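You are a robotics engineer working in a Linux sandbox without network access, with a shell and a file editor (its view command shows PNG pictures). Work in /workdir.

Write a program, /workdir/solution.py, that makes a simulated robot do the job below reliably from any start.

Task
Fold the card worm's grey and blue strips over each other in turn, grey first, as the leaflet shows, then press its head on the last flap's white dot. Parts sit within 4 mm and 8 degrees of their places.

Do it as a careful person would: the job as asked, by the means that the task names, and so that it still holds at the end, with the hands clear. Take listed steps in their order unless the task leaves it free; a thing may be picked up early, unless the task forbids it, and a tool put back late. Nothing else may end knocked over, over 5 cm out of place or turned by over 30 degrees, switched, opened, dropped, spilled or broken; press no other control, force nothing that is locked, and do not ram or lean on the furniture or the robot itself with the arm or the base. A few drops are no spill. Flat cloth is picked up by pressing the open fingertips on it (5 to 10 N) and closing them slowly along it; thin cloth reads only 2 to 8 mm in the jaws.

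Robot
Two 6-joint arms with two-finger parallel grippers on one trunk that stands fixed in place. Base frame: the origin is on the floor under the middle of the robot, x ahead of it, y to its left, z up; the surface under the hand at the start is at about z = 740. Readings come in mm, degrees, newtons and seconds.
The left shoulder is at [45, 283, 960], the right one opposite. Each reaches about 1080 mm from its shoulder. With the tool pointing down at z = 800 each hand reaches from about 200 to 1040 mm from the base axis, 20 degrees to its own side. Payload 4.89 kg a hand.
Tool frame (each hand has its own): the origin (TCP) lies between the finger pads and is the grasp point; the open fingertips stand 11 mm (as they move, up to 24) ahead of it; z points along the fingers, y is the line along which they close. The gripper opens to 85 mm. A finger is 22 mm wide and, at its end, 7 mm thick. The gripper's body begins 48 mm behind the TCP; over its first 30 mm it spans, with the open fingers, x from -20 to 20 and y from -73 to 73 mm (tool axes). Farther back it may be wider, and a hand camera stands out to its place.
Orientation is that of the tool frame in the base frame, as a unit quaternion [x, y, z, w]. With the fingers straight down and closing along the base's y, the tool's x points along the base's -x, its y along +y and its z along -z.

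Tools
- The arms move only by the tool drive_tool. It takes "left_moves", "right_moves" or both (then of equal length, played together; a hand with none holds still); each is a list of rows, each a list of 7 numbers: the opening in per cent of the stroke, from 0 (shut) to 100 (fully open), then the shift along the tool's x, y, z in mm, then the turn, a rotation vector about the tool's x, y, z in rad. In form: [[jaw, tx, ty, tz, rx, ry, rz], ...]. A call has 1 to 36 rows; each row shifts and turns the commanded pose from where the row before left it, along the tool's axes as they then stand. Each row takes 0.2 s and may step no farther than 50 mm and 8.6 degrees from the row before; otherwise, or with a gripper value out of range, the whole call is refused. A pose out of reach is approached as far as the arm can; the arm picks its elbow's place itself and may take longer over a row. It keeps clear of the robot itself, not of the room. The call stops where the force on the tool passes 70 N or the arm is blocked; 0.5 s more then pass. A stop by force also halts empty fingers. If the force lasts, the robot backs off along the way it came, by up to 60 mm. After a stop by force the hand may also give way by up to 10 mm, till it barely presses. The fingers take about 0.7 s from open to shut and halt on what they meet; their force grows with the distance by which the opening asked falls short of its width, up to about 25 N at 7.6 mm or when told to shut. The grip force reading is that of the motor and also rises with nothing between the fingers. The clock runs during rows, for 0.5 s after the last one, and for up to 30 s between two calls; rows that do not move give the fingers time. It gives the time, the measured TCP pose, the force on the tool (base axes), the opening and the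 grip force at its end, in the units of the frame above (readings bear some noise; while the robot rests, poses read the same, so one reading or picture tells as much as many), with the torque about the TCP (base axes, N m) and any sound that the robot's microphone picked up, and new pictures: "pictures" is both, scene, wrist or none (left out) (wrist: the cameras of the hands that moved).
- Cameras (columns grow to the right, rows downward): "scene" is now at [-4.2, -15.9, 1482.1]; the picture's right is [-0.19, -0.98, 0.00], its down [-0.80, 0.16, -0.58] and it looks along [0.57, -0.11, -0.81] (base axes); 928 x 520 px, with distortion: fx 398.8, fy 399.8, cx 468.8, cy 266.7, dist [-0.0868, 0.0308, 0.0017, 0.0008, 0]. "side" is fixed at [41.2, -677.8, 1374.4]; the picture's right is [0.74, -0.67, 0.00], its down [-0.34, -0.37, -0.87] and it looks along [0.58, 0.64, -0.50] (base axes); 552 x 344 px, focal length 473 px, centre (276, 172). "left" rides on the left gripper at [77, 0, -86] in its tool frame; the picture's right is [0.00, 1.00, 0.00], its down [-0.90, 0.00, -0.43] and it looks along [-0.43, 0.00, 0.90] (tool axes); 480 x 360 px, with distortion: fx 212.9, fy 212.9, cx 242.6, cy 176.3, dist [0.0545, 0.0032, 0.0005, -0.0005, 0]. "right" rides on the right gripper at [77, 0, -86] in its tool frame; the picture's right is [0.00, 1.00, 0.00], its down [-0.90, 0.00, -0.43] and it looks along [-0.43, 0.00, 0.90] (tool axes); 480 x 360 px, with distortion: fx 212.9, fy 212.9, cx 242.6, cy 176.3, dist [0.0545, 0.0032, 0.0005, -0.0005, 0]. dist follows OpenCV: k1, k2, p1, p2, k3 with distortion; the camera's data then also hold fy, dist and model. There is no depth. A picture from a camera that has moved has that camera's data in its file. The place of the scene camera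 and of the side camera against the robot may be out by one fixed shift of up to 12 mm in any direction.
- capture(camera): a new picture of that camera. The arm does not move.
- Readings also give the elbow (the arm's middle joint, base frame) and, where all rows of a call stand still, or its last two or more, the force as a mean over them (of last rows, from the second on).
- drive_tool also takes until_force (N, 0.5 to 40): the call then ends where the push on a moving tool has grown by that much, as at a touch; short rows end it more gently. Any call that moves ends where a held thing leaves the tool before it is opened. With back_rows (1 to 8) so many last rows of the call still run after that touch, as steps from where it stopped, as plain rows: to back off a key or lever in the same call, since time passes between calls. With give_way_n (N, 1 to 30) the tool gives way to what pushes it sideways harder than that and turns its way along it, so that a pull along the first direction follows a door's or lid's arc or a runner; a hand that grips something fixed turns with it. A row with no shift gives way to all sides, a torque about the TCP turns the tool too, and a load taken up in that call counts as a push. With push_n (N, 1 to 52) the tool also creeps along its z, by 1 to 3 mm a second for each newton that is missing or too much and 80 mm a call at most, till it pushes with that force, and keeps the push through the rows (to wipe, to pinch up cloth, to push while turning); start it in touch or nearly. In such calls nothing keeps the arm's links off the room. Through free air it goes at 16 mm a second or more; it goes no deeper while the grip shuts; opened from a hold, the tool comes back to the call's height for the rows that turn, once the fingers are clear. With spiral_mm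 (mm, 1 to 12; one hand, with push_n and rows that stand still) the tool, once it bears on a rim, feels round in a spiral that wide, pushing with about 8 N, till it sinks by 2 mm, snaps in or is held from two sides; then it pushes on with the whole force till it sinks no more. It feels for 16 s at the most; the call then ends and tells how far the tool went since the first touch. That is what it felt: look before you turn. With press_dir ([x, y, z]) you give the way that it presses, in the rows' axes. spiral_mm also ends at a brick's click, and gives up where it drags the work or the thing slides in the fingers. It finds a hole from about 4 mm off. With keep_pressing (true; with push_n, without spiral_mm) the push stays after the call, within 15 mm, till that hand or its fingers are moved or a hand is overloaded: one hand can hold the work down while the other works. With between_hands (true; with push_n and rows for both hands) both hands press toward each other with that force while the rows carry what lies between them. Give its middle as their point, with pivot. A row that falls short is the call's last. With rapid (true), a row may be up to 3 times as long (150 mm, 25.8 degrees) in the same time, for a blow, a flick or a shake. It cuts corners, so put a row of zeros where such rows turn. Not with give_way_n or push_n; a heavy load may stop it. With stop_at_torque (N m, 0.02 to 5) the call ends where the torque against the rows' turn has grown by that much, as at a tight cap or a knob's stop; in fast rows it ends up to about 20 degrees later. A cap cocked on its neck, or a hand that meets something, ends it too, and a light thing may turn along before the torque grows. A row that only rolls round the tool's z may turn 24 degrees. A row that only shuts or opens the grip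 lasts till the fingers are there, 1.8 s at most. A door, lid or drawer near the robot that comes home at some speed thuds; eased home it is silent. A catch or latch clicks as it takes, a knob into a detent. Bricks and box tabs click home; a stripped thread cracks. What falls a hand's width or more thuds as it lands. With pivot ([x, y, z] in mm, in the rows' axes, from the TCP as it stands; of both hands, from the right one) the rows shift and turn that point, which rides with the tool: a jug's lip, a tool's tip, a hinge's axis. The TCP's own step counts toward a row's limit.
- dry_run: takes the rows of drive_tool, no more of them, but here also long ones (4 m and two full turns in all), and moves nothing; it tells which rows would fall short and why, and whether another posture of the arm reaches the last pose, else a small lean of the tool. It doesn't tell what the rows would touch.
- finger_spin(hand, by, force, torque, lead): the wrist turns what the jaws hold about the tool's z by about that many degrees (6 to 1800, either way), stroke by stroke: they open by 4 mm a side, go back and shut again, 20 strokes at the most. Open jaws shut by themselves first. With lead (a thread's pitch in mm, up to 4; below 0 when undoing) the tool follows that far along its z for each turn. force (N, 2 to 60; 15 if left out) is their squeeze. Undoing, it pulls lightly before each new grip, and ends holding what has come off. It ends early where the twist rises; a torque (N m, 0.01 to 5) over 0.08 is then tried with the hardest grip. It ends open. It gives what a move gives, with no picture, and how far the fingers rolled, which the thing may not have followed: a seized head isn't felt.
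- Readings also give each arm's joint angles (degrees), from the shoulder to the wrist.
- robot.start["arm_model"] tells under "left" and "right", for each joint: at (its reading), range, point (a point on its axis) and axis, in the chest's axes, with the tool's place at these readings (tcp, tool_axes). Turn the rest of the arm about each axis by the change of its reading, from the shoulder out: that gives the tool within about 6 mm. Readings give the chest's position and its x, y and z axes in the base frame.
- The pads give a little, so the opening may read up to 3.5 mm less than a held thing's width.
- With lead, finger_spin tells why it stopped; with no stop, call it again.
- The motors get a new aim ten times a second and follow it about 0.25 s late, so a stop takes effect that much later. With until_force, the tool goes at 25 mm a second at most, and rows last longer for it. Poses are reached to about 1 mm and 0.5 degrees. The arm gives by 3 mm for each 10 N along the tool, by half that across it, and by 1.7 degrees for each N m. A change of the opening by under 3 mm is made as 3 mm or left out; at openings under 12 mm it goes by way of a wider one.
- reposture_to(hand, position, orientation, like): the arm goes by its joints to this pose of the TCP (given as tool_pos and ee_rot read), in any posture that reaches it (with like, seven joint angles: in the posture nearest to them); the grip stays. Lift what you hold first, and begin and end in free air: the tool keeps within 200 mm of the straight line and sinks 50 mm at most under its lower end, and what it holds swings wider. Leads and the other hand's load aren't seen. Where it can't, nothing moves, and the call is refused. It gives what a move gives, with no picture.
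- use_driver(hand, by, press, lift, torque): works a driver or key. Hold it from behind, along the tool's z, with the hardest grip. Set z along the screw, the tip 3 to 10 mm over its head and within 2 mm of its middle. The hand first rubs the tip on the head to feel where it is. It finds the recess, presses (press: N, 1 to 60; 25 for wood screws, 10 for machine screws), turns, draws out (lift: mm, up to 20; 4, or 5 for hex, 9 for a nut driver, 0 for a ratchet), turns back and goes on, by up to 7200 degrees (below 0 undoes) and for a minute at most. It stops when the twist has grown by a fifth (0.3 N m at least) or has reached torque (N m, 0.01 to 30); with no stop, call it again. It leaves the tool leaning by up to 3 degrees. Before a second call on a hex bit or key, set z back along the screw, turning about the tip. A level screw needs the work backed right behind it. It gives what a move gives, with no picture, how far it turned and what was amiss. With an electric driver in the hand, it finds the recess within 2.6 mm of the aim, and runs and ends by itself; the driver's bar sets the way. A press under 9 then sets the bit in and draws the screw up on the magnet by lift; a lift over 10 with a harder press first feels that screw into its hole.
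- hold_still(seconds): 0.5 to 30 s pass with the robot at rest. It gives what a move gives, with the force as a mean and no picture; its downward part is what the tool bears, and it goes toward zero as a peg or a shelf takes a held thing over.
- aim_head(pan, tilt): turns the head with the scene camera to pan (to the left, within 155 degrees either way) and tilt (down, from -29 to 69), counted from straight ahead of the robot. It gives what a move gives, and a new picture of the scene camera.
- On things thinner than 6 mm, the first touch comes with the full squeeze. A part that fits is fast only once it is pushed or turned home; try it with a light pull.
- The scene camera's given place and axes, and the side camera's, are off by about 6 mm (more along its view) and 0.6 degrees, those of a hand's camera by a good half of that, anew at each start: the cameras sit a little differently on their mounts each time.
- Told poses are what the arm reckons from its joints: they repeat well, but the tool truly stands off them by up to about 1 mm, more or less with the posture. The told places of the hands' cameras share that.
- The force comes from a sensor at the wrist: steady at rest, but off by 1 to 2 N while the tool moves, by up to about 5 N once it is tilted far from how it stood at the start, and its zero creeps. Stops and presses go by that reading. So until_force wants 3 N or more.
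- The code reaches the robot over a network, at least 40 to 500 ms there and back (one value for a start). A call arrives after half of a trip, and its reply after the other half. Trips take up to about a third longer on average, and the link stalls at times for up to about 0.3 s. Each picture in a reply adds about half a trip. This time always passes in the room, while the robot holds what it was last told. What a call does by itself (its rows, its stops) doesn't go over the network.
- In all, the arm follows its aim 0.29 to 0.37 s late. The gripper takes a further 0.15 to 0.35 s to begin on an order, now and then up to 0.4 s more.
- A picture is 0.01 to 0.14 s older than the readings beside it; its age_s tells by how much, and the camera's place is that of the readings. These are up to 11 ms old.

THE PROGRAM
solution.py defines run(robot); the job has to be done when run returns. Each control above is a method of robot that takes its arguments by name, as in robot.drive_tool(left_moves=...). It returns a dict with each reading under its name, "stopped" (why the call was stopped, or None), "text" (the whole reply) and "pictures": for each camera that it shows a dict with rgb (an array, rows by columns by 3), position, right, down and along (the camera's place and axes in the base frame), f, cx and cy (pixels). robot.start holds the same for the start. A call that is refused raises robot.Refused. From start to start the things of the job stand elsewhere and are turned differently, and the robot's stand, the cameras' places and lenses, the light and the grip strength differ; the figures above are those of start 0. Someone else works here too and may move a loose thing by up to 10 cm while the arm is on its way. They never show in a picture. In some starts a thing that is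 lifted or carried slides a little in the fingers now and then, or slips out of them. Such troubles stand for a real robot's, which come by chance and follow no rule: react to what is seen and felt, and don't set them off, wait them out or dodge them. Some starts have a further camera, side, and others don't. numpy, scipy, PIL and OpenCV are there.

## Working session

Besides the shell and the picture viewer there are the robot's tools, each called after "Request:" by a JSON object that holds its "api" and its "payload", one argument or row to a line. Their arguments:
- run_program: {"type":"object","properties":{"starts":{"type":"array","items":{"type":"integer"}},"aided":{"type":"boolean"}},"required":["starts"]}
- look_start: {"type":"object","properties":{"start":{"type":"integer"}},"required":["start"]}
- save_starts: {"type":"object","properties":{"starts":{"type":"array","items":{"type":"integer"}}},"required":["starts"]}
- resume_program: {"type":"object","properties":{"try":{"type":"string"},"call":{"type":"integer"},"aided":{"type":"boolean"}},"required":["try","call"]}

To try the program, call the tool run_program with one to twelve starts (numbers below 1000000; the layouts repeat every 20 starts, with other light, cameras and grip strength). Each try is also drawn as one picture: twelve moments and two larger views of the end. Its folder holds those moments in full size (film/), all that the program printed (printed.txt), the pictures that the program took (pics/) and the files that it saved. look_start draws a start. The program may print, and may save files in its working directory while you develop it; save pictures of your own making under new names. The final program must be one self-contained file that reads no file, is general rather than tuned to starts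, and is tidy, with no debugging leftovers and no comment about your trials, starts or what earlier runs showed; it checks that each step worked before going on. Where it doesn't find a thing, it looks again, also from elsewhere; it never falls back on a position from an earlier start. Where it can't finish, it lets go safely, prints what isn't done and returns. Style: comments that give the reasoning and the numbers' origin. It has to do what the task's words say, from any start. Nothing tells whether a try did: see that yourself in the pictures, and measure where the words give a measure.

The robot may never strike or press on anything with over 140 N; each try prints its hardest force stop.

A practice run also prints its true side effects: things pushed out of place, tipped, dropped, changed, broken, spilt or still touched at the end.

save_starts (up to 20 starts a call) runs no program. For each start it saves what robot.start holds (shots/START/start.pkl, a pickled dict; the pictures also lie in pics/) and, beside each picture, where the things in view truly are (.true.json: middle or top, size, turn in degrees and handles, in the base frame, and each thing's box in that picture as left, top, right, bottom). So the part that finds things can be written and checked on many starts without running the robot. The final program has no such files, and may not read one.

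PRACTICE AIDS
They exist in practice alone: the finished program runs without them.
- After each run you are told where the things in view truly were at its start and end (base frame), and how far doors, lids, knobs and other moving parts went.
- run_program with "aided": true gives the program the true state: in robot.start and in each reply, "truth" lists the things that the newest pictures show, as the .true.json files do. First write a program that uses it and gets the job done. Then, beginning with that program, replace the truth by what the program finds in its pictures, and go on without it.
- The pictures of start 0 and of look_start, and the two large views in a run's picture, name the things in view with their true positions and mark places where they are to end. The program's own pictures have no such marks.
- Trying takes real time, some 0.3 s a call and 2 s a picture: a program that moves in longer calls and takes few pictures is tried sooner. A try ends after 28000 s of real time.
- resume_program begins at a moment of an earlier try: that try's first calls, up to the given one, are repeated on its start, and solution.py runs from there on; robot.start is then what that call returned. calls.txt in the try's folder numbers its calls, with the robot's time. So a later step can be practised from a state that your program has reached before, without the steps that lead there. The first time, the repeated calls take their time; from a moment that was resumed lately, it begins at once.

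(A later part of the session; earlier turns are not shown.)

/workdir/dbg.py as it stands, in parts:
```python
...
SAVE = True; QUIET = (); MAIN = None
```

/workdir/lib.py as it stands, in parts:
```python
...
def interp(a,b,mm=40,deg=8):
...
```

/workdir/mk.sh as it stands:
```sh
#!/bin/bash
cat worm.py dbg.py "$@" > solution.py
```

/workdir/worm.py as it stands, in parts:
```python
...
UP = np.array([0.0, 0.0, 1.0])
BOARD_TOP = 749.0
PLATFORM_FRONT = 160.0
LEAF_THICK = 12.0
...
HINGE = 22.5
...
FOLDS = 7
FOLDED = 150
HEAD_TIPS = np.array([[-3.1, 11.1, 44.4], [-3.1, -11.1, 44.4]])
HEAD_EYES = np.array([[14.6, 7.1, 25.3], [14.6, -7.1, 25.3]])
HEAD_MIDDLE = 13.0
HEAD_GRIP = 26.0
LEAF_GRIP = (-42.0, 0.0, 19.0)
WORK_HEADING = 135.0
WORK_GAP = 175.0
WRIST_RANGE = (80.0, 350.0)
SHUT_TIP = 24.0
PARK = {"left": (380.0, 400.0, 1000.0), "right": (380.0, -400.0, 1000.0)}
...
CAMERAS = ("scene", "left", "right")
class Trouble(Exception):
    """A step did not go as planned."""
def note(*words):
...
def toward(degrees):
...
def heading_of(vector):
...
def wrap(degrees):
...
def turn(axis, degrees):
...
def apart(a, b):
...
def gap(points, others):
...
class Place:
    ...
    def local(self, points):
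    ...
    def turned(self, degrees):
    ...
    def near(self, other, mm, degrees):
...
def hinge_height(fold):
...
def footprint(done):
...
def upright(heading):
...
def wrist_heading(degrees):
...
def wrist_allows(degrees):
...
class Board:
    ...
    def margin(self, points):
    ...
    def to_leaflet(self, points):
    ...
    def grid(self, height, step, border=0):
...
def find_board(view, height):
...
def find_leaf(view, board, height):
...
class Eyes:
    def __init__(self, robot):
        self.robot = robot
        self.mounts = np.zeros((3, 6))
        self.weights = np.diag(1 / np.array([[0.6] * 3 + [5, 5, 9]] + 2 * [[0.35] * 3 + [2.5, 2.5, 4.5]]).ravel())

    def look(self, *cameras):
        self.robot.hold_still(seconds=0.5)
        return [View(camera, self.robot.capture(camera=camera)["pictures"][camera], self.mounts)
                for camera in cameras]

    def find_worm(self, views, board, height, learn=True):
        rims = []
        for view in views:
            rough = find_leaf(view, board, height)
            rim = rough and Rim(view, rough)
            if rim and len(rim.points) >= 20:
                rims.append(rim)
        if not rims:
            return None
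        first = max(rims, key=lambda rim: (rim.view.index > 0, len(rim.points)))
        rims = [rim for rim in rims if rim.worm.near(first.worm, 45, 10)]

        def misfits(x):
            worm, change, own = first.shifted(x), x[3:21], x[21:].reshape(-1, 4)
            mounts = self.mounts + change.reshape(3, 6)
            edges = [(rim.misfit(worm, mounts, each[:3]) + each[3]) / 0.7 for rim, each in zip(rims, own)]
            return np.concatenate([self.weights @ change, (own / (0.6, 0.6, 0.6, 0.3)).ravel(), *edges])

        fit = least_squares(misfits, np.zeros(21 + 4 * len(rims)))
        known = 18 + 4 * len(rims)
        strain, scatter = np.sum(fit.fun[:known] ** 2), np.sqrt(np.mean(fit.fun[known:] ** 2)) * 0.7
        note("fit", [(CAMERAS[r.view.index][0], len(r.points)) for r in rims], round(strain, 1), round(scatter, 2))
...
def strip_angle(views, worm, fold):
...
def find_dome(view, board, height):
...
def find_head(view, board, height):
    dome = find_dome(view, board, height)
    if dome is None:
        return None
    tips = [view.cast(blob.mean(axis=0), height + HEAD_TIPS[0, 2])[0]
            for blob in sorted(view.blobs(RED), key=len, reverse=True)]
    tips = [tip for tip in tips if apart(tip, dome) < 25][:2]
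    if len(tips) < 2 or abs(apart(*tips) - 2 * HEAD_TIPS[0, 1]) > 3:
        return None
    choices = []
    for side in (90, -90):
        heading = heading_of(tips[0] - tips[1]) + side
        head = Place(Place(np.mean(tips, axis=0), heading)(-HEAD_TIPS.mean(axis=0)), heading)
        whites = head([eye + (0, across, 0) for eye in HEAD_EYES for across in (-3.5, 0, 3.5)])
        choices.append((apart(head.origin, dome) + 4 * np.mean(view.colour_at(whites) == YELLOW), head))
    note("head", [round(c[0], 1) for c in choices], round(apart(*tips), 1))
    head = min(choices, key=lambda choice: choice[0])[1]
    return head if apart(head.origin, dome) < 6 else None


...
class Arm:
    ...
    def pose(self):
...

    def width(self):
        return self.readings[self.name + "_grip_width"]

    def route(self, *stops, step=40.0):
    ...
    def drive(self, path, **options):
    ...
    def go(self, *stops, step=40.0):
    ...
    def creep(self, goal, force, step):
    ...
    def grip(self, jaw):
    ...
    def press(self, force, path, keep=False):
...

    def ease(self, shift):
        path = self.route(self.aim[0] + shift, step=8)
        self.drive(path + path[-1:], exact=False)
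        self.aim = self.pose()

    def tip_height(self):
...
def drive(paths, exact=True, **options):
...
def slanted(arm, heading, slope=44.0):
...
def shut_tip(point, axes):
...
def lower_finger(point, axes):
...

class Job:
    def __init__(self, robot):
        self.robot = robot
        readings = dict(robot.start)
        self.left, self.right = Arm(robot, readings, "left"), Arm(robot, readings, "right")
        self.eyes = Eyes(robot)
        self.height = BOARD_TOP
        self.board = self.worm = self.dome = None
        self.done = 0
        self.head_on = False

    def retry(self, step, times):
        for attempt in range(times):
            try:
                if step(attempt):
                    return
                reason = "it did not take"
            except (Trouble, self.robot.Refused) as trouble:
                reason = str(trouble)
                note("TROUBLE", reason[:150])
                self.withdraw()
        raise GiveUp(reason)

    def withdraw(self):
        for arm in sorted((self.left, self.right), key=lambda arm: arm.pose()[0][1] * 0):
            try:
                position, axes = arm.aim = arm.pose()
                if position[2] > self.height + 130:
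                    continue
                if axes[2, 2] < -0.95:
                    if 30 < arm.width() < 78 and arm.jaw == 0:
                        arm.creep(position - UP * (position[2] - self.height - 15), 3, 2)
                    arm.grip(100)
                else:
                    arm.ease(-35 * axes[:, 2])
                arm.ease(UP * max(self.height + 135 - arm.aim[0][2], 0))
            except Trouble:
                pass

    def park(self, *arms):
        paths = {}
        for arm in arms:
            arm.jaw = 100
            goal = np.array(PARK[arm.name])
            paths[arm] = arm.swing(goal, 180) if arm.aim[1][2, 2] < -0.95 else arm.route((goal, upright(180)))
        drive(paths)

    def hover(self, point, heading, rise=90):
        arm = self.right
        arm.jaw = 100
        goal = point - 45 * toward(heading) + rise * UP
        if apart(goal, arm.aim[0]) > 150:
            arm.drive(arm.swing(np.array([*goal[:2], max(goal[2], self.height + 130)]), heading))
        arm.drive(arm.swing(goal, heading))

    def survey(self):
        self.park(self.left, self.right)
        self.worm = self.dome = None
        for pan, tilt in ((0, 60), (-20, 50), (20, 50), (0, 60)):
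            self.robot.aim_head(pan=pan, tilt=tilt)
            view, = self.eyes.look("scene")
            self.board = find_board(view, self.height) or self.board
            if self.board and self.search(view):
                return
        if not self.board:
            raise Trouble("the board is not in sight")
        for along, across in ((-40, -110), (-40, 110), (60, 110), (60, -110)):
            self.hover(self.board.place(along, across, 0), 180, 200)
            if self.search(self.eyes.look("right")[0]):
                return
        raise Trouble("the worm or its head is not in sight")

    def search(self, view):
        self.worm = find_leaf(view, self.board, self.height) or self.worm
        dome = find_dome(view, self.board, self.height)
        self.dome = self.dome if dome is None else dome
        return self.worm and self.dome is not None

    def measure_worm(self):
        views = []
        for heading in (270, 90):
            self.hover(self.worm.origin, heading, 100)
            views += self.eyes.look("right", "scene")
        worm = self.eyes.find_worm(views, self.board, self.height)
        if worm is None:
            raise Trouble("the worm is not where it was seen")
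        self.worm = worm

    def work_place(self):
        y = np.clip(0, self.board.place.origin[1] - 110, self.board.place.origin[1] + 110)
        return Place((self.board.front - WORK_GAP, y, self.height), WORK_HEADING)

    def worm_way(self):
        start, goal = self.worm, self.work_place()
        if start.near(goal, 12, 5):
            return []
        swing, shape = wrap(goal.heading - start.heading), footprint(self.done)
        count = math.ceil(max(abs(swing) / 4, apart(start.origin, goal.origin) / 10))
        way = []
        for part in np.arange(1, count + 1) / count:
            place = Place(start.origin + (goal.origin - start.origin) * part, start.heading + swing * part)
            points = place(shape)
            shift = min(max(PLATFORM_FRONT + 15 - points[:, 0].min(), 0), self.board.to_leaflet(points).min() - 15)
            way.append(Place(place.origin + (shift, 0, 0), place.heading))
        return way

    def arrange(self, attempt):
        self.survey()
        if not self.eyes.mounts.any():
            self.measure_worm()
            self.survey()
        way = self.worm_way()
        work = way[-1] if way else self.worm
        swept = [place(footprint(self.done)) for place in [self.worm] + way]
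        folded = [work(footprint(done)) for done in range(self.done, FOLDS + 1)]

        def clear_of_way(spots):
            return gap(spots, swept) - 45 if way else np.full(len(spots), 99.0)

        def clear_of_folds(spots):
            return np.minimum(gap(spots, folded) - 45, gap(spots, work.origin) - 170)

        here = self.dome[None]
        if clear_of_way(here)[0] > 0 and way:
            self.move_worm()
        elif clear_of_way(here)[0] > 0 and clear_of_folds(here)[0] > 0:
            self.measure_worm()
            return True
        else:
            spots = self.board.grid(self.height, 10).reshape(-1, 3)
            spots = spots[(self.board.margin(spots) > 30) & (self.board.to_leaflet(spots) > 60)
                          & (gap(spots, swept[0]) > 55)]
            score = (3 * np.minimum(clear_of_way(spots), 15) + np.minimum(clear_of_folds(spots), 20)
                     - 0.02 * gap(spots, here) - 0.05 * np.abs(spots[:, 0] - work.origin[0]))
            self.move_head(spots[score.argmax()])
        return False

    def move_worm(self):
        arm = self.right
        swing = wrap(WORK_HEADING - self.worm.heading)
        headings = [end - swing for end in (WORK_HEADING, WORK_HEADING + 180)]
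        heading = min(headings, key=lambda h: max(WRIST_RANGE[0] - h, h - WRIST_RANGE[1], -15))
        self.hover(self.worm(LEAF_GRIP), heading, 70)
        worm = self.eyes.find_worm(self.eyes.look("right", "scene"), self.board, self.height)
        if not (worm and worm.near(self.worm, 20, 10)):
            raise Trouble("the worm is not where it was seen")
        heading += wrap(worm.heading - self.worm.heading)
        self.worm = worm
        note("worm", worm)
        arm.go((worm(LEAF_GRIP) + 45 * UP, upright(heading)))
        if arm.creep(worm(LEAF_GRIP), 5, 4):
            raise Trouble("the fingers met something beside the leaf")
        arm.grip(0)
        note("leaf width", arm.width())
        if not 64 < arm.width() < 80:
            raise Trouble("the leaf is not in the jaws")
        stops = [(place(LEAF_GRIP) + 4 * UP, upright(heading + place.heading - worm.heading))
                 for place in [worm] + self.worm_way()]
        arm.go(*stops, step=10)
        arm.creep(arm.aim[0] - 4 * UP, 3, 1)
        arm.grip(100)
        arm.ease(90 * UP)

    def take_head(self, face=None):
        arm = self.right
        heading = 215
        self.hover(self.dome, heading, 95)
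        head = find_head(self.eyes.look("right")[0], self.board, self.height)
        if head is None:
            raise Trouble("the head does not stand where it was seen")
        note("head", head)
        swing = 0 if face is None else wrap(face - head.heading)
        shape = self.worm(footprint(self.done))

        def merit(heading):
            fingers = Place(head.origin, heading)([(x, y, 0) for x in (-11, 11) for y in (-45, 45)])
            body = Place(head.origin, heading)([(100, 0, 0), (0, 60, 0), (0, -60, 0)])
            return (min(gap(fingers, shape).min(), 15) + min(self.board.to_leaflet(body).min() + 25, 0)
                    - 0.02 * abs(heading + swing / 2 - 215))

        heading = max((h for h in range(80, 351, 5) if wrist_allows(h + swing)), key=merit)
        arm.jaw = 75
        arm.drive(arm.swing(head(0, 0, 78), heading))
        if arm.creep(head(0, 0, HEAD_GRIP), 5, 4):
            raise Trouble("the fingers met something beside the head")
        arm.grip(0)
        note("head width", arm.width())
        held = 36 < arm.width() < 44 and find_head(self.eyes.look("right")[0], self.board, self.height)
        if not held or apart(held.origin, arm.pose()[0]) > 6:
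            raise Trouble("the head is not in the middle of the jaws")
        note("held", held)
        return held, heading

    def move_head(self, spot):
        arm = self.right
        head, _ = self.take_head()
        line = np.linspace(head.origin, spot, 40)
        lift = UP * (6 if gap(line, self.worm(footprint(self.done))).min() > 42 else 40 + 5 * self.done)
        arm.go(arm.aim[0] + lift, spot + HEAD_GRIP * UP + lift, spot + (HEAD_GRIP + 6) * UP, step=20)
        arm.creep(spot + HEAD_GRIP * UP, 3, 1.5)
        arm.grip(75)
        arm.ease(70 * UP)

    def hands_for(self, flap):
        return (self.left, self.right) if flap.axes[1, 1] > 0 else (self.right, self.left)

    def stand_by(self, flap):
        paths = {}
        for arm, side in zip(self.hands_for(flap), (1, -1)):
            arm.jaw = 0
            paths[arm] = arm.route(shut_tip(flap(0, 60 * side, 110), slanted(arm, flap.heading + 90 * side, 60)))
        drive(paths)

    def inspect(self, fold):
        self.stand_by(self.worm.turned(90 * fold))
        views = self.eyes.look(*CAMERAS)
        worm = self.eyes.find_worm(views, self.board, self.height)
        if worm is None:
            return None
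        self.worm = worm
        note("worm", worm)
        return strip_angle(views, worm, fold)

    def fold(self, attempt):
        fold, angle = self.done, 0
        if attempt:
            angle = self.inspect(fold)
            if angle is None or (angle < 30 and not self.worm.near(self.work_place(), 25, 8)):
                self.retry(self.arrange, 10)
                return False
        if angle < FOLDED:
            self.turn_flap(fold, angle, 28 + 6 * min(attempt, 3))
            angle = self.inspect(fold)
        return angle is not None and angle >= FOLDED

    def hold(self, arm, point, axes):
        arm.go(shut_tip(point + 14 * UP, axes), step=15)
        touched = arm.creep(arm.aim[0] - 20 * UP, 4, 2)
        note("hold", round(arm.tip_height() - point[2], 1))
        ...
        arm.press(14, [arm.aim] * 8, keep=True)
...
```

Request:
{"api": "resume_program", "payload": {
  "try": "022_start0",
  "call": 310,
  "aided": true
}}

```text
start 0: the program ran to its end; ended at 857 s after 203 calls; force stops 0; side effects: worm head is still touched; picture: runs/023_start0/film.png
truly, at the start (base frame, mm): card worm middle [552.0, -39.0, 762.0], turned -100.0 degrees; worm head middle [450.0, -123.0, 772.0], turned -58.0 degrees; card worm last grey flap middle [587.0, 162.0, 766.0], turned to -0.0 degrees (shut -180.0, open 0.0); card worm third grey flap middle [578.0, 108.0, 769.0], turned to -0.0 degrees (shut 180.0, open 0.0); blue tape gun middle [664.0, 327.0, 769.0], turned 5.0 degrees; card worm second grey flap middle [570.0, 64.0, 771.0], turned to -0.7 degrees (shut -180.0, open 0.0); card worm first grey flap middle [562.0, 20.0, 773.0], turned to -2.2 degrees (shut 180.0, open 0.0); concertina leaflet middle [744.0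, -40.0, 882.0], turned -91.0 degrees; card worm first blue flap middle [510.0, -17.0, 773.0], turned to -0.6 degrees (shut 180.0, open 0.0); card worm second blue flap middle [466.0, -9.0, 773.0], turned to -0.0 degrees (shut -180.0, open 0.0); card worm third blue flap middle [409.0, 1.0, 772.0], turned to -0.0 degrees (shut 180.0, open 0.0); concertina project board middle [585.0, -38.0, 744.0], turned -91.0 degrees
truly, at the end (base frame, mm): card worm middle [489.0, -9.0, 762.0], turned -45.0 degrees; worm head middle [476.0, 2.0, 810.0], turned -46.0 degrees; card worm last grey flap middle [472.0, 8.0, 786.0], turned to -181.6 degrees (shut -180.0, open 0.0); card worm third grey flap middle [479.0, 1.0, 783.0], turned to 181.0 degrees (shut 180.0, open 0.0); card worm third blue flap middle [487.0, 10.0, 785.0], turned to 180.8 degrees (shut 180.0, open 0.0); card worm second blue flap middle [478.0, 1.0, 781.0], turned to -181.4 degrees (shut -180.0, open 0.0); card worm second grey flap middle [478.0, 1.0, 779.0], turned to -180.7 degrees (shut -180.0, open 0.0); card worm first blue flap middle [479.0, 1.0, 777.0], turned to 180.8 degrees (shut 180.0, open 0.0); card worm first grey flap middle [479.0, 1.0, 775.0], turned to 180.7 degrees (shut 180.0, open 0.0); concertina project board middle [586.0, -38.0, 744.0], turned -91.0 degrees; concertina leaflet middle [744.0, -40.0, 882.0], turned -91.0 degrees; brown carton right bottom flap middle [550.0, 535.0, 745.0], turned to -0.0 degrees (shut 90.0, open 0.0); brown carton back bottom flap middle [546.0, 570.0, 752.0], turned to 0.0 degrees (shut 90.0, open 0.0); brown carton right wall middle [640.0, 535.0, 745.0], turned to 2.0 degrees (shut 90.0, open 0.0); blue tape gun middle [664.0, 327.0, 769.0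], turned 5.0 degrees; brown carton back wall middle [640.0, 570.0, 752.0], turned to 178.0 degrees (shut 90.0, open 0.0)
truly, parts that move: card worm last grey flap turns from -180 (shut) to 0 (open) degrees: -0 at the start, -181.9 to 0.1 on the way, -181.6 at the end; card worm third grey flap turns from 180 (shut) to 0 (open) degrees: -0 at the start, -2 to 181.4 on the way, 181 at the end; card worm second grey flap turns from -180 (shut) to 0 (open) degrees: -0.7 at the start, -181 to 1.7 on the way, -180.7 at the end; card worm first grey flap turns from 180 (shut) to 0 (open) degrees: -2.2 at the start, -2.9 to 184 on the way, 180.7 at the end; card worm first blue flap turns from 180 (shut) to 0 (open) degrees: -0.6 at the start, -0.9 to 181 on the way, 180.8 at the end; card worm second blue flap turns from -180 (shut) to 0 (open) degrees: -0 at the start, -181.8 to 0.8 on the way, -181.4 at the end; card worm third blue flap turns from 180 (shut) to 0 (open) degrees: -0 at the start, -0 to 180.9 on the way, 180.8 at the end; brown carton right bottom flap turns from 90 (shut) to 0 (open) degrees: -0 at the start, -0 to -0 on the way, -0 at the end
zero [0.96, 0.5, -0.32] [477.1   2.9 817.4]
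press 3 0.5 [0.62, 0.36, 2.59] [ 0.  0. -6.] [477.2   3.  812.3]
   up [491.0, -13.0, 773.0] 9 [476.0, 2.0, 827.0] 179 178 178 177 176 176 169
press 4 0.5 [-0.12, 0.22, 5.02] [ 0.   0.  -6.5] [477.2   3.2 812.2]
   up [491.0, -13.0, 772.0] 9 [476.0, 2.0, 826.0] 179 178 178 177 176 176 170
press 5 0.5 [-0.25, 0.08, 4.72] [ 0.  0. -6.] [476.6   2.6 812.1]
   up [490.0, -13.0, 772.0] 8 [476.0, 2.0, 826.0] 179 178 178 177 176 176 170
press 6 0.5 [-0.13, -0.1, 4.97] [ 0.   0.  -5.5] [477.    2.8 812.1]
   up [490.0, -13.0, 771.0] 8 [476.0, 2.0, 825.0] 179 178 178 177 176 176 170
press 7 0.5 [-0.47, -0.19, 7.42] [ 0.  0. -6.] [477.4   3.  812. ]
   up [490.0, -12.0, 771.0] 8 [476.0, 2.0, 825.0] 179 178 178 177 176 176 171
press 8 0.5 [-0.5, -0.21, 7.31] [ 0.  0. -6.] [477.1   3.1 812. ]
   up [490.0, -13.0, 771.0] 8 [476.0, 2.0, 825.0] 179 178 178 177 176 176 171
press 10 0.5 [0.79, -0.31, 9.32] [ 0.  0. -7.] [477.2   2.9 812. ]
   up [488.0, -10.0, 762.0] 0 [477.0, 3.0, 824.0] 179 178 178 177 177 176 166
press 12 0.5 [-1.91, 1.33, 12.09] [ 0.   0.  -7.5] [477.3   3.2 812.1]
   up [488.0, -10.0, 762.0] 0 [476.0, 3.0, 824.0] 179 178 178 177 177 176 167
press 14 0.5 [-0.07, -1.38, 13.74] [ 0.  0. -8.] [477.5   3.4 811.8]
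   up [488.0, -10.0, 762.0] 0 [476.0, 2.0, 824.0] 179 178 178 177 177 176 167
press 16 0.5 [-0.64, -0.77, 16.43] [ 0.  0. -9.] [477.7   3.2 811.7]
   up [489.0, -9.0, 762.0] 0 [476.0, 2.0, 824.0] 179 178 178 177 177 176 167
END 181 181 181 181 181 181 182 head [2.3 1.4] z [787.0, 834.0] yaw -1.0 tilt 1 t 856.2
```

```bash
cd /workdir
python - <<'E'
s=open('worm.py').read()
a=s.index('class Job:'); 
s=s[:a]+'''class Job:
    def __init__(self, robot):
        self.robot = robot
        readings = dict(robot.start)
        self.left, self.right = Arm(robot, readings, "left"), Arm(robot, readings, "right")
        self.eyes = Eyes(robot)
        self.height = BOARD_TOP
        self.board = self.worm = self.dome = None
        self.done = 0
        self.stuck = False

    def retry(self, step, times):
        for attempt in range(times):
            try:
                if step(attempt):
                    return
                reason = "it did not take"
            except (Trouble, self.robot.Refused) as trouble:
                reason = str(trouble)
                note("TROUBLE", reason[:150])
                self.withdraw()
        raise GiveUp(reason)

    def withdraw(self):
        for arm in self.hands_for(self.worm.turned(90 * self.done)) if self.worm else (self.left, self.right):
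            position, axes = arm.aim = arm.pose()
            if position[2] > self.height + 130:
                continue
            try:
                if arm.is_upright():
                    if arm.holds():
                        arm.creep(position - UP * (position[2] - self.height - 15), 3, 1.5)
                    arm.grip(100)
                else:
                    arm.ease(-35 * axes[:, 2])
                arm.ease(UP * max(self.height + 135 - arm.aim[0][2], 0))
            except Trouble:
                continue

    def park(self):
        paths = {}
        for arm in (self.left, self.right):
            arm.jaw = 100
            goal = np.array(PARK[arm.name])
            paths[arm] = arm.swing(goal, 180) if arm.is_upright() else arm.route((goal, upright(180)))
        drive(paths)

    def hover(self, point, heading, rise):
        arm = self.right
        arm.jaw = 100
        goal = point - 45 * toward(heading) + rise * UP
        if apart(goal, arm.aim[0]) > 150:
            arm.drive(arm.swing(np.array([*goal[:2], max(goal[2], self.height + 130)]), heading))
        arm.drive(arm.swing(goal, heading))

    def survey(self):
        self.park()
        self.worm = self.dome = None
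        for aim in ((0, 60), (-20, 50), (20, 50), (0, 60)):
            self.eyes.aim_head(*aim)
            view, = self.eyes.look("scene")
            self.board = find_board(view, self.height) or self.board
            if self.board and self.search(view):
                return
        if not self.board:
            raise Trouble("the board is not in sight")
        for along, across in ((-40, -110), (-40, 110), (60, 110), (60, -110)):
            self.hover(self.board.place(along, across, 0), 180, 200)
            if self.search(self.eyes.look("right")[0]):
                return
        raise Trouble("the worm or its head is not in sight")

    def search(self, view):
        self.worm = find_leaf(view, self.board, self.height) or self.worm
        self.track_head([view])
        return self.worm and self.dome is not None

    def track_head(self, views):
        for view in views:
            dome = find_dome(view, self.board, self.height)
            if dome is not None:
                self.dome = dome
                return

    def free_spots(self):
        spots = self.board.grid(self.height, 10).reshape(-1, 3)
        return spots[(self.board.margin(spots) > 30) & (self.board.to_leaflet(spots) > 60)
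                     & (gap(spots, self.worm(footprint(self.done))) > 55)]

    def calibrate(self, attempt):
        self.survey()
        spots = self.free_spots()
        room = np.minimum(gap(spots, np.vstack([self.worm(footprint(0)), self.dome])), 2 * self.board.margin(spots))
        spot, arm = spots[room.argmax()], self.right
        arm.jaw = 0
        arm.go(spot + 130 * UP, spot + (SHUT_TIP + 25) * UP, step=25)
        if not arm.creep(spot - 10 * UP, 4, 2):
            raise Trouble("the board is not under the finger")
        felt = arm.tip_height()
        note("board", round(felt, 1), round(room.max()))
        arm.ease(90 * UP)
        if abs(felt - BOARD_TOP) > 10:
            raise Trouble("something lies under the finger")
        self.measure_worm()
        return True

    def measure_worm(self):
        views = []
        for heading in (270, 90):
            self.hover(self.worm.origin, heading, 110)
            views += self.eyes.look("right", "scene")
        worm = self.eyes.find_worm(views, self.board, self.height, need=2)
        if worm is None:
            raise Trouble("the worm is not where it was seen")
        self.worm = worm
        note("worm", worm)
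        return views[::2]

    def work_place(self):
        y = np.clip(0, self.board.place.origin[1] - 110, self.board.place.origin[1] + 110)
        return Place((self.board.front - WORK_GAP, y, self.height), WORK_HEADING)

    def worm_way(self):
        start, goal = self.worm, self.work_place()
        if start.near(goal, 15, 6):
            return []
        swing, shape = wrap(goal.heading - start.heading), footprint(self.done)
        count = math.ceil(max(abs(swing) / 4, apart(start.origin, goal.origin) / 10))
        way = []
        for part in np.arange(1, count + 1) / count:
            place = Place(start.origin + (goal.origin - start.origin) * part, start.heading + swing * part)
            points = place(shape)
            shift = min(max(PLATFORM_FRONT + 15 - points[:, 0].min(), 0), self.board.to_leaflet(points).min() - 15)
            way.append(Place(place.origin + (shift, 0, 0), place.heading))
        return way

    def clear_of_way(self, spots):
        return gap(spots, [place(footprint(self.done)) for place in [self.worm] + self.worm_way()]) - 40

    def clear_of_folds(self, spots):
        work = (self.worm_way() or [self.worm])[-1]
        strips = [work(footprint(done)) for done in range(self.done, FOLDS + 1)]
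        return np.minimum(gap(spots, strips) - 45, gap(spots, work.origin) - 170)

    def arrange(self, attempt):
        self.survey()
        if self.worm_way():
            if self.clear_of_way(self.dome) > 0:
                self.move_worm()
                return False
        elif self.clear_of_folds(self.dome) > 0:
            self.measure_worm()
            return True
        spots = self.free_spots()
        merit = (3 * np.minimum(self.clear_of_way(spots), 20) + np.minimum(self.clear_of_folds(spots), 20)
                 - 0.02 * gap(spots, self.dome) - 0.05 * np.abs(spots[:, 0] - self.work_place().origin[0]))
        self.move_head(spots[merit.argmax()])
        return False

    def move_worm(self):
        arm = self.right
        swing = wrap(WORK_HEADING - self.worm.heading)
        headings = [end - swing for end in (WORK_HEADING, WORK_HEADING + 180)]
        heading = min(headings, key=lambda h: max(WRIST_RANGE[0] - h, h - WRIST_RANGE[1], -15))
        self.hover(self.worm(LEAF_GRIP), heading, 70)
        views = self.eyes.look("right", "scene")
        worm = self.eyes.find_worm(views, self.board, self.height)
        if not (worm and worm.near(self.worm, 20, 10)):
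            raise Trouble("the worm is not where it was seen")
        heading += wrap(worm.heading - self.worm.heading)
        self.worm = worm
        note("worm", worm)
        self.track_head(views[::-1])
        if self.clear_of_way(self.dome) < -10:
            raise Trouble("the head stands in the worm's way")
        arm.go((worm(LEAF_GRIP) + 45 * UP, upright(heading)))
        if arm.creep(worm(LEAF_GRIP), 5, 4):
            raise Trouble("the fingers met something beside the leaf")
        arm.grip(0)
        note("leaf width", arm.width())
        if not 64 < arm.width() < 80:
            raise Trouble("the leaf is not in the jaws")
        stops = [(place(LEAF_GRIP) + 4 * UP, upright(heading + place.heading - worm.heading))
                 for place in [worm] + self.worm_way()]
        arm.go(*stops, step=12)
        arm.creep(arm.aim[0] - 4 * UP, 3, 1)
        arm.grip(100)
        arm.ease(90 * UP)

    def measure_head(self, headings):
        views = []
        for heading in headings:
            self.hover(self.dome, heading, 100)
            views += self.eyes.look("right")
        return self.head_in(views, self.height)

    def head_in(self, views, height):
        heads = [find_head(view, self.board, height) for view in views]
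        if not all(head and head.near(heads[0], 5, 10) for head in heads):
            raise Trouble("the head does not stand where it was seen")
        head = Place(np.mean([head.origin for head in heads], axis=0),
                     heads[0].heading + np.mean([wrap(head.heading - heads[0].heading) for head in heads]))
        note("head", head)
        return head

    def take_head(self, head, swing):
        arm = self.right
        shape = self.worm(footprint(self.done))

        def merit(heading):
            fingers = Place(head.origin, heading)([(x, y, 0) for x in (-11, 11) for y in (-45, 45)])
            body = Place(head.origin, heading)([(100, 0, 0), (0, 60, 0), (0, -60, 0)])
            return (min(gap(fingers, shape).min(), 15) + min(self.board.to_leaflet(body).min() + 25, 0)
                    - 0.02 * abs(heading + swing / 2 - 215))

        heading = max((h for h in range(80, 351, 5) if wrist_allows(h + swing)), key=merit)
        arm.jaw = 75
        arm.drive(arm.swing(head(0, 0, 78), heading))
        if arm.creep(head(0, 0, HEAD_GRIP), 5, 4):
            raise Trouble("the fingers met something beside the head")
        arm.grip(0)
        note("head width", arm.width())
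        held = 36 < arm.width() < 44 and find_head(self.eyes.look("right")[0], self.board, head.origin[2])
        if not held or not held.near(head, 5, 15):
            raise Trouble("the head is not in the middle of the jaws")
        note("held", held)
        return held

    def put_head_down(self, spot):
        arm = self.right
        arm.go(spot + (HEAD_GRIP + 12) * UP, step=20)
        arm.creep(spot + HEAD_GRIP * UP, 3, 1.5)
        arm.grip(75)
        arm.ease(70 * UP)

    def move_head(self, spot):
        arm = self.right
        head = self.take_head(self.measure_head([215]), 0)
        line = np.linspace(head.origin, spot, 40)
        lift = UP * (12 if gap(line, self.worm(footprint(self.done))).min() > 42 else 40 + 5 * self.done)
        arm.go(arm.aim[0] + lift, spot + HEAD_GRIP * UP + lift, step=20)
        self.put_head_down(spot)

    def hands_for(self, flap):
        return (self.left, self.right) if flap.axes[1, 1] > 0 else (self.right, self.left)

    def stand_by(self, flap):
        paths = {}
        for arm, side in zip(self.hands_for(flap), (1, -1)):
            arm.jaw = 0
            stops = [shut_tip(flap(0, 60 * side, 110), slanted(arm, flap.heading + 90 * side, 60))]
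            paths[arm] = arm.route(*stops)
        drive(paths)

    def inspect(self):
        self.stand_by(self.worm.turned(90 * self.done))
        views = self.eyes.look(*CAMERAS)
        worm = self.eyes.find_worm(views, self.board, self.height)
        if worm is None:
            return None
        self.worm = worm
        note("worm", worm)
        self.track_head(views)
        return strip_angle(views, worm, self.done)

    def fold(self, attempt):
        angle = self.inspect() if attempt else 0
        if angle is not None and angle >= FOLDED:
            return True
        if (angle is None or not self.worm.near(self.work_place(), 25, 9)
                or self.clear_of_folds(self.dome) < -15):
            self.retry(self.arrange, 10)
            return False
        self.turn_flap(angle, 28 + 5 * min(attempt, 3))
        return (self.inspect() or 0) >= FOLDED

    def hold(self, arm, point, axes):
        arm.go(shut_tip(point + 14 * UP, axes), step=15)
        touched = arm.creep(arm.aim[0] - 20 * UP, 4, 2)
        note("hold", round(arm.tip_height() - point[2], 1))
        if not touched or abs(arm.tip_height() - point[2]) > 6:
            raise Trouble("the worm is not under the holding finger")
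        arm.press(14, [arm.aim] * 8, keep=True)

    def turn_flap(self, angle, force):
        fold = self.done
        flap, top = self.worm.turned(90 * fold), hinge_height(fold)
        folder, holder = self.hands_for(flap)
        axes, holder_axes = slanted(folder, flap.heading + 90), slanted(holder, flap.heading - 90)
        self.stand_by(flap)

        def arc(degrees, across=12):
            radius = np.interp(degrees, (0, 90, 150), (40, 34, 24))
            return shut_tip(flap(HINGE + radius * math.cos(math.radians(degrees)), across,
                                 top + radius * math.sin(math.radians(degrees))), axes)

        def hold_leaf():
            across = (32, 34, 32, 40)[fold % 4]
            holder.go(shut_tip(flap(-5, -across, top + 12), holder_axes), step=15)
            self.hold(holder, flap(0, -across, LEAF_THICK), holder_axes)

        start = max(angle - 32, 10)
        if angle < 75:
            holder.go(shut_tip(flap(-10, -20, top + 45), holder_axes), step=25)
            self.hold(holder, flap(-10, -10, top), holder_axes)
        else:
            hold_leaf()
        pinned = self.eyes.find_worm(self.eyes.look(folder.name), self.board, self.height, learn=False)
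        note("worm", pinned)
        if not (pinned and pinned.near(self.worm, 5, 7)):
            raise Trouble("the worm has moved")
        if angle < 22:
            self.raise_strip(folder, flap)
        if start > 10:
            above, _ = arc(start, 45)
            folder.go((above + 40 * UP, axes), above, arc(start), step=15)
        else:
            along, up = (80, 19) if fold % 4 == 2 else (70, top - 17)
            folder.go(*[shut_tip(flap(point), axes) for point in
                        ((along, 42, up + 40), (along, 42, up), (along, 12, up))], step=15)
        if angle < 75:
            folder.go(*[arc(degrees) for degrees in np.arange(98, start - 1, -8)[::-1]], step=8)
            holder.ease(8 * UP)
            hold_leaf()
            start = 98
        folder.go(*[arc(degrees) for degrees in np.arange(146, start, -8)[::-1]], step=8)
        self.press_crease(folder, flap, axes, force)
        folder.go(shut_tip(flap(30, 45, top + 35), axes))
        holder.ease(15 * UP - 8 * flap.axes[1])

    def raise_strip(self, folder, flap):
        fold, top = self.done, hinge_height(self.done)
        axes = slanted(folder, flap.heading + 90)
        low_axes = slanted(folder, flap.heading + 110, 33) if fold == 2 else axes
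        along, up = 88 if fold == 2 else 68, (8, 8, 9.3, 10, 10, 10, 19)[fold]

        def finger(x, y, z, axes=axes):
            return lower_finger(flap(x, y, z), axes)

        folder.go(shut_tip(flap(along, 45, up + 90), low_axes))
        folder.grip(100)
        folder.go(finger(along, 30, up + 30, low_axes), finger(along, 30, up, low_axes), step=25)
        folder.go(finger(along, 10, up, low_axes), step=10)
        folder.go(finger(along, 10, up + 20, low_axes), finger(60, 10, top + 18), finger(50, 10, top + 26), step=6)
        self.robot.hold_still(seconds=5)
        folder.go(finger(75, 10, top + 5), finger(75, 38, top + 5), finger(55, 38, top + 45), step=15)
        folder.grip(0)

    def press_crease(self, folder, flap, axes, force):
        top = hinge_height(self.done)

        def rocked(point, degrees):
            tilt = turn(flap.axes[1], degrees)
            return shut_tip(point + tilt @ (5 * UP - 4.9 * flap.axes[1]), tilt @ axes)

        folder.go(rocked(flap(HINGE + 0.5, 14, top + 8), 3), step=8)
        if not folder.creep(folder.aim[0] - 14 * UP, 4, 2):
            raise Trouble("the crease is not under the finger")
        point = folder.aim[0] - rocked(0, 3)[0]
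        note("crease", round(folder.tip_height() - flap.origin[2] - top, 1))
        folder.press(force, [rocked(point, degrees) for degrees in np.r_[[3] * 7, np.arange(3, -1.1, -0.5), -1]])
        folder.ease(25 * UP)

    def head_place(self):
        return Place(self.worm(0, 0, STACK_TOP), self.worm.heading + 90)

    def set_head(self, attempt):
        arm = self.right
        self.survey()
        views = self.measure_worm()
        on_stack = apart(self.dome, self.worm.origin) < 40
        if on_stack:
            head = self.head_in(views, self.height + STACK_TOP)
            note("seat", np.round(self.worm.local(head.origin)[:2], 1), round(wrap(head.heading - self.worm.heading - 90), 1))
            if self.stuck and head.near(self.head_place(), 2.8, 5.5):
                return True
        else:
            head = self.measure_head((90, 270))
        self.stuck = False
        held = self.take_head(head, wrap(self.head_place().heading - head.heading))
        hand = arm.place()
        seat = np.array([hand.local(head.origin)[0], 0, hand.local(head.origin)[2]])
        looks, facing = hand.local(held.origin), held.heading - hand.heading

        def over_dot(rise):
            goal = self.head_place()
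            heading = hand.heading + wrap(goal.heading - held.heading)
            return Place(goal(0, 0, rise), heading)(-seat), heading

        if on_stack:
            arm.bear_down(16)
        arm.ease((8 if on_stack else 68) * UP)
        arm.drive(arm.swing(*over_dot(25), step=20))
        views = self.eyes.look("right", "scene")
        hand_now = arm.place()
        now = find_head(views[0], self.board, hand_now(looks)[2])
        note("slide", now and np.round(hand_now.local(now.origin) - looks, 1), now and round(wrap(now.heading - hand_now.heading - facing), 1), arm.width())
        worm = self.eyes.find_worm(views, self.board, self.height, learn=False)
        note("worm", worm)
        arm.drive(arm.swing(*over_dot(4), step=8))
        self.stuck = any(self.glue(force) for force in (5, 6.5, 4, 8))
        arm.bear_down(2.5)
        arm.grip(75)
        arm.ease(70 * UP)
        return False

    def glue(self, force):
        arm, nudge = self.right, 8 * self.worm.axes[0]
        arm.bear_down(force)
        note("pressed", round(arm.pose()[0][2] - self.height - STACK_TOP - HEAD_GRIP, 1))
        self.robot.hold_still(seconds=3)
        arm.ease(4 * UP)
        arm.go(arm.aim[0] + nudge, step=3)
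        worm = self.eyes.find_worm(self.eyes.look("right"), self.board, self.height, learn=False)
        note("nudged", worm, worm and np.round(self.worm.local(worm.origin), 1))
        arm.go(arm.aim[0] - nudge, step=3)
        return bool(worm) and apart(worm.origin, self.worm.origin + nudge) < 4


class GiveUp(Exception):
    pass


def run(robot):
    job = Job(robot)
    try:
        job.retry(job.calibrate, 4)
        job.retry(job.arrange, 12)
        while job.done < FOLDS:
            job.retry(job.fold, 6)
            job.done += 1
        job.retry(job.set_head, 7)
    except GiveUp as reason:
        print("Not finished:", reason)
    job.park()
'''
s=s.replace("FOLDED = 150\n","FOLDED = 150\nSTACK_TOP = 38.0\n")
s=s.replace('''    def width(self):
        return self.readings[self.name + "_grip_width"]
''','''    def place(self):
        position, axes = self.pose()
        return Place(position, wrist_heading(heading_of(axes[:, 0])))

    def is_upright(self):
        return self.aim[1][2, 2] < -0.95

    def width(self):
        return self.readings[self.name + "_grip_width"]

    def holds(self):
        return self.jaw == 0 and self.width() > 25

    def support(self):
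        self.readings.update(self.robot.hold_still(seconds=0.5))
        return self.readings[self.name + "_mean force"][2]
''')
s=s.replace('''    def ease(self, shift):''','''    def bear_down(self, force):
        zero = self.support()
        for _ in range(20):
            self.go(self.aim[0] - UP * min(0.25 * (force - felt) if _ else 0.5, 1.0))
            felt = self.support() - zero
            if felt > force - 0.7:
                return
        raise Trouble("nothing is under the hand")

    def ease(self, shift):''')
s=s.replace('''    def look(self, *cameras):''','''    def aim_head(self, pan, tilt):
        if (pan, tilt) != self.head:
            self.robot.aim_head(pan=pan, tilt=tilt)
            self.head = (pan, tilt)

    def look(self, *cameras):''')
s=s.replace("        self.robot = robot\n        self.mounts","        self.robot, self.head = robot, None\n        self.mounts")
s=s.replace("def find_worm(self, views, board, height, learn=True):","def find_worm(self, views, board, height, learn=True, need=1):")
s=s.replace('''        rims = [rim for rim in rims if rim.worm.near(first.worm, 45, 10)]
''','''        rims = [rim for rim in rims if rim.worm.near(first.worm, 45, 10)]
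        if sum(rim.view.index > 0 for rim in rims) < need:
            return None
''')
s=s.replace('''    note("head", [round(c[0], 1) for c in choices], round(apart(*tips), 1))\n''','''    note("tips", [round(float(c[0]), 1) for c in choices], round(apart(*tips), 1))\n''')
open('worm.py','w').write(s)
E
cat > p1.py <<'E'
QUIET = ('tips', 'fit', 'head width', 'leaf width', 'held'); SAVE = False
def MAIN(robot):
    job = Job(robot)
    job.retry(job.calibrate, 4); job.retry(job.arrange, 12); job.park()
    print('dome', np.round(job.dome[:2] - job.worm.origin[:2]), round(float(job.clear_of_folds(job.dome))))
_verdict = lambda: None
E
./mk.sh p1.py; python -c "import solution"
```

```text
(no output)
```

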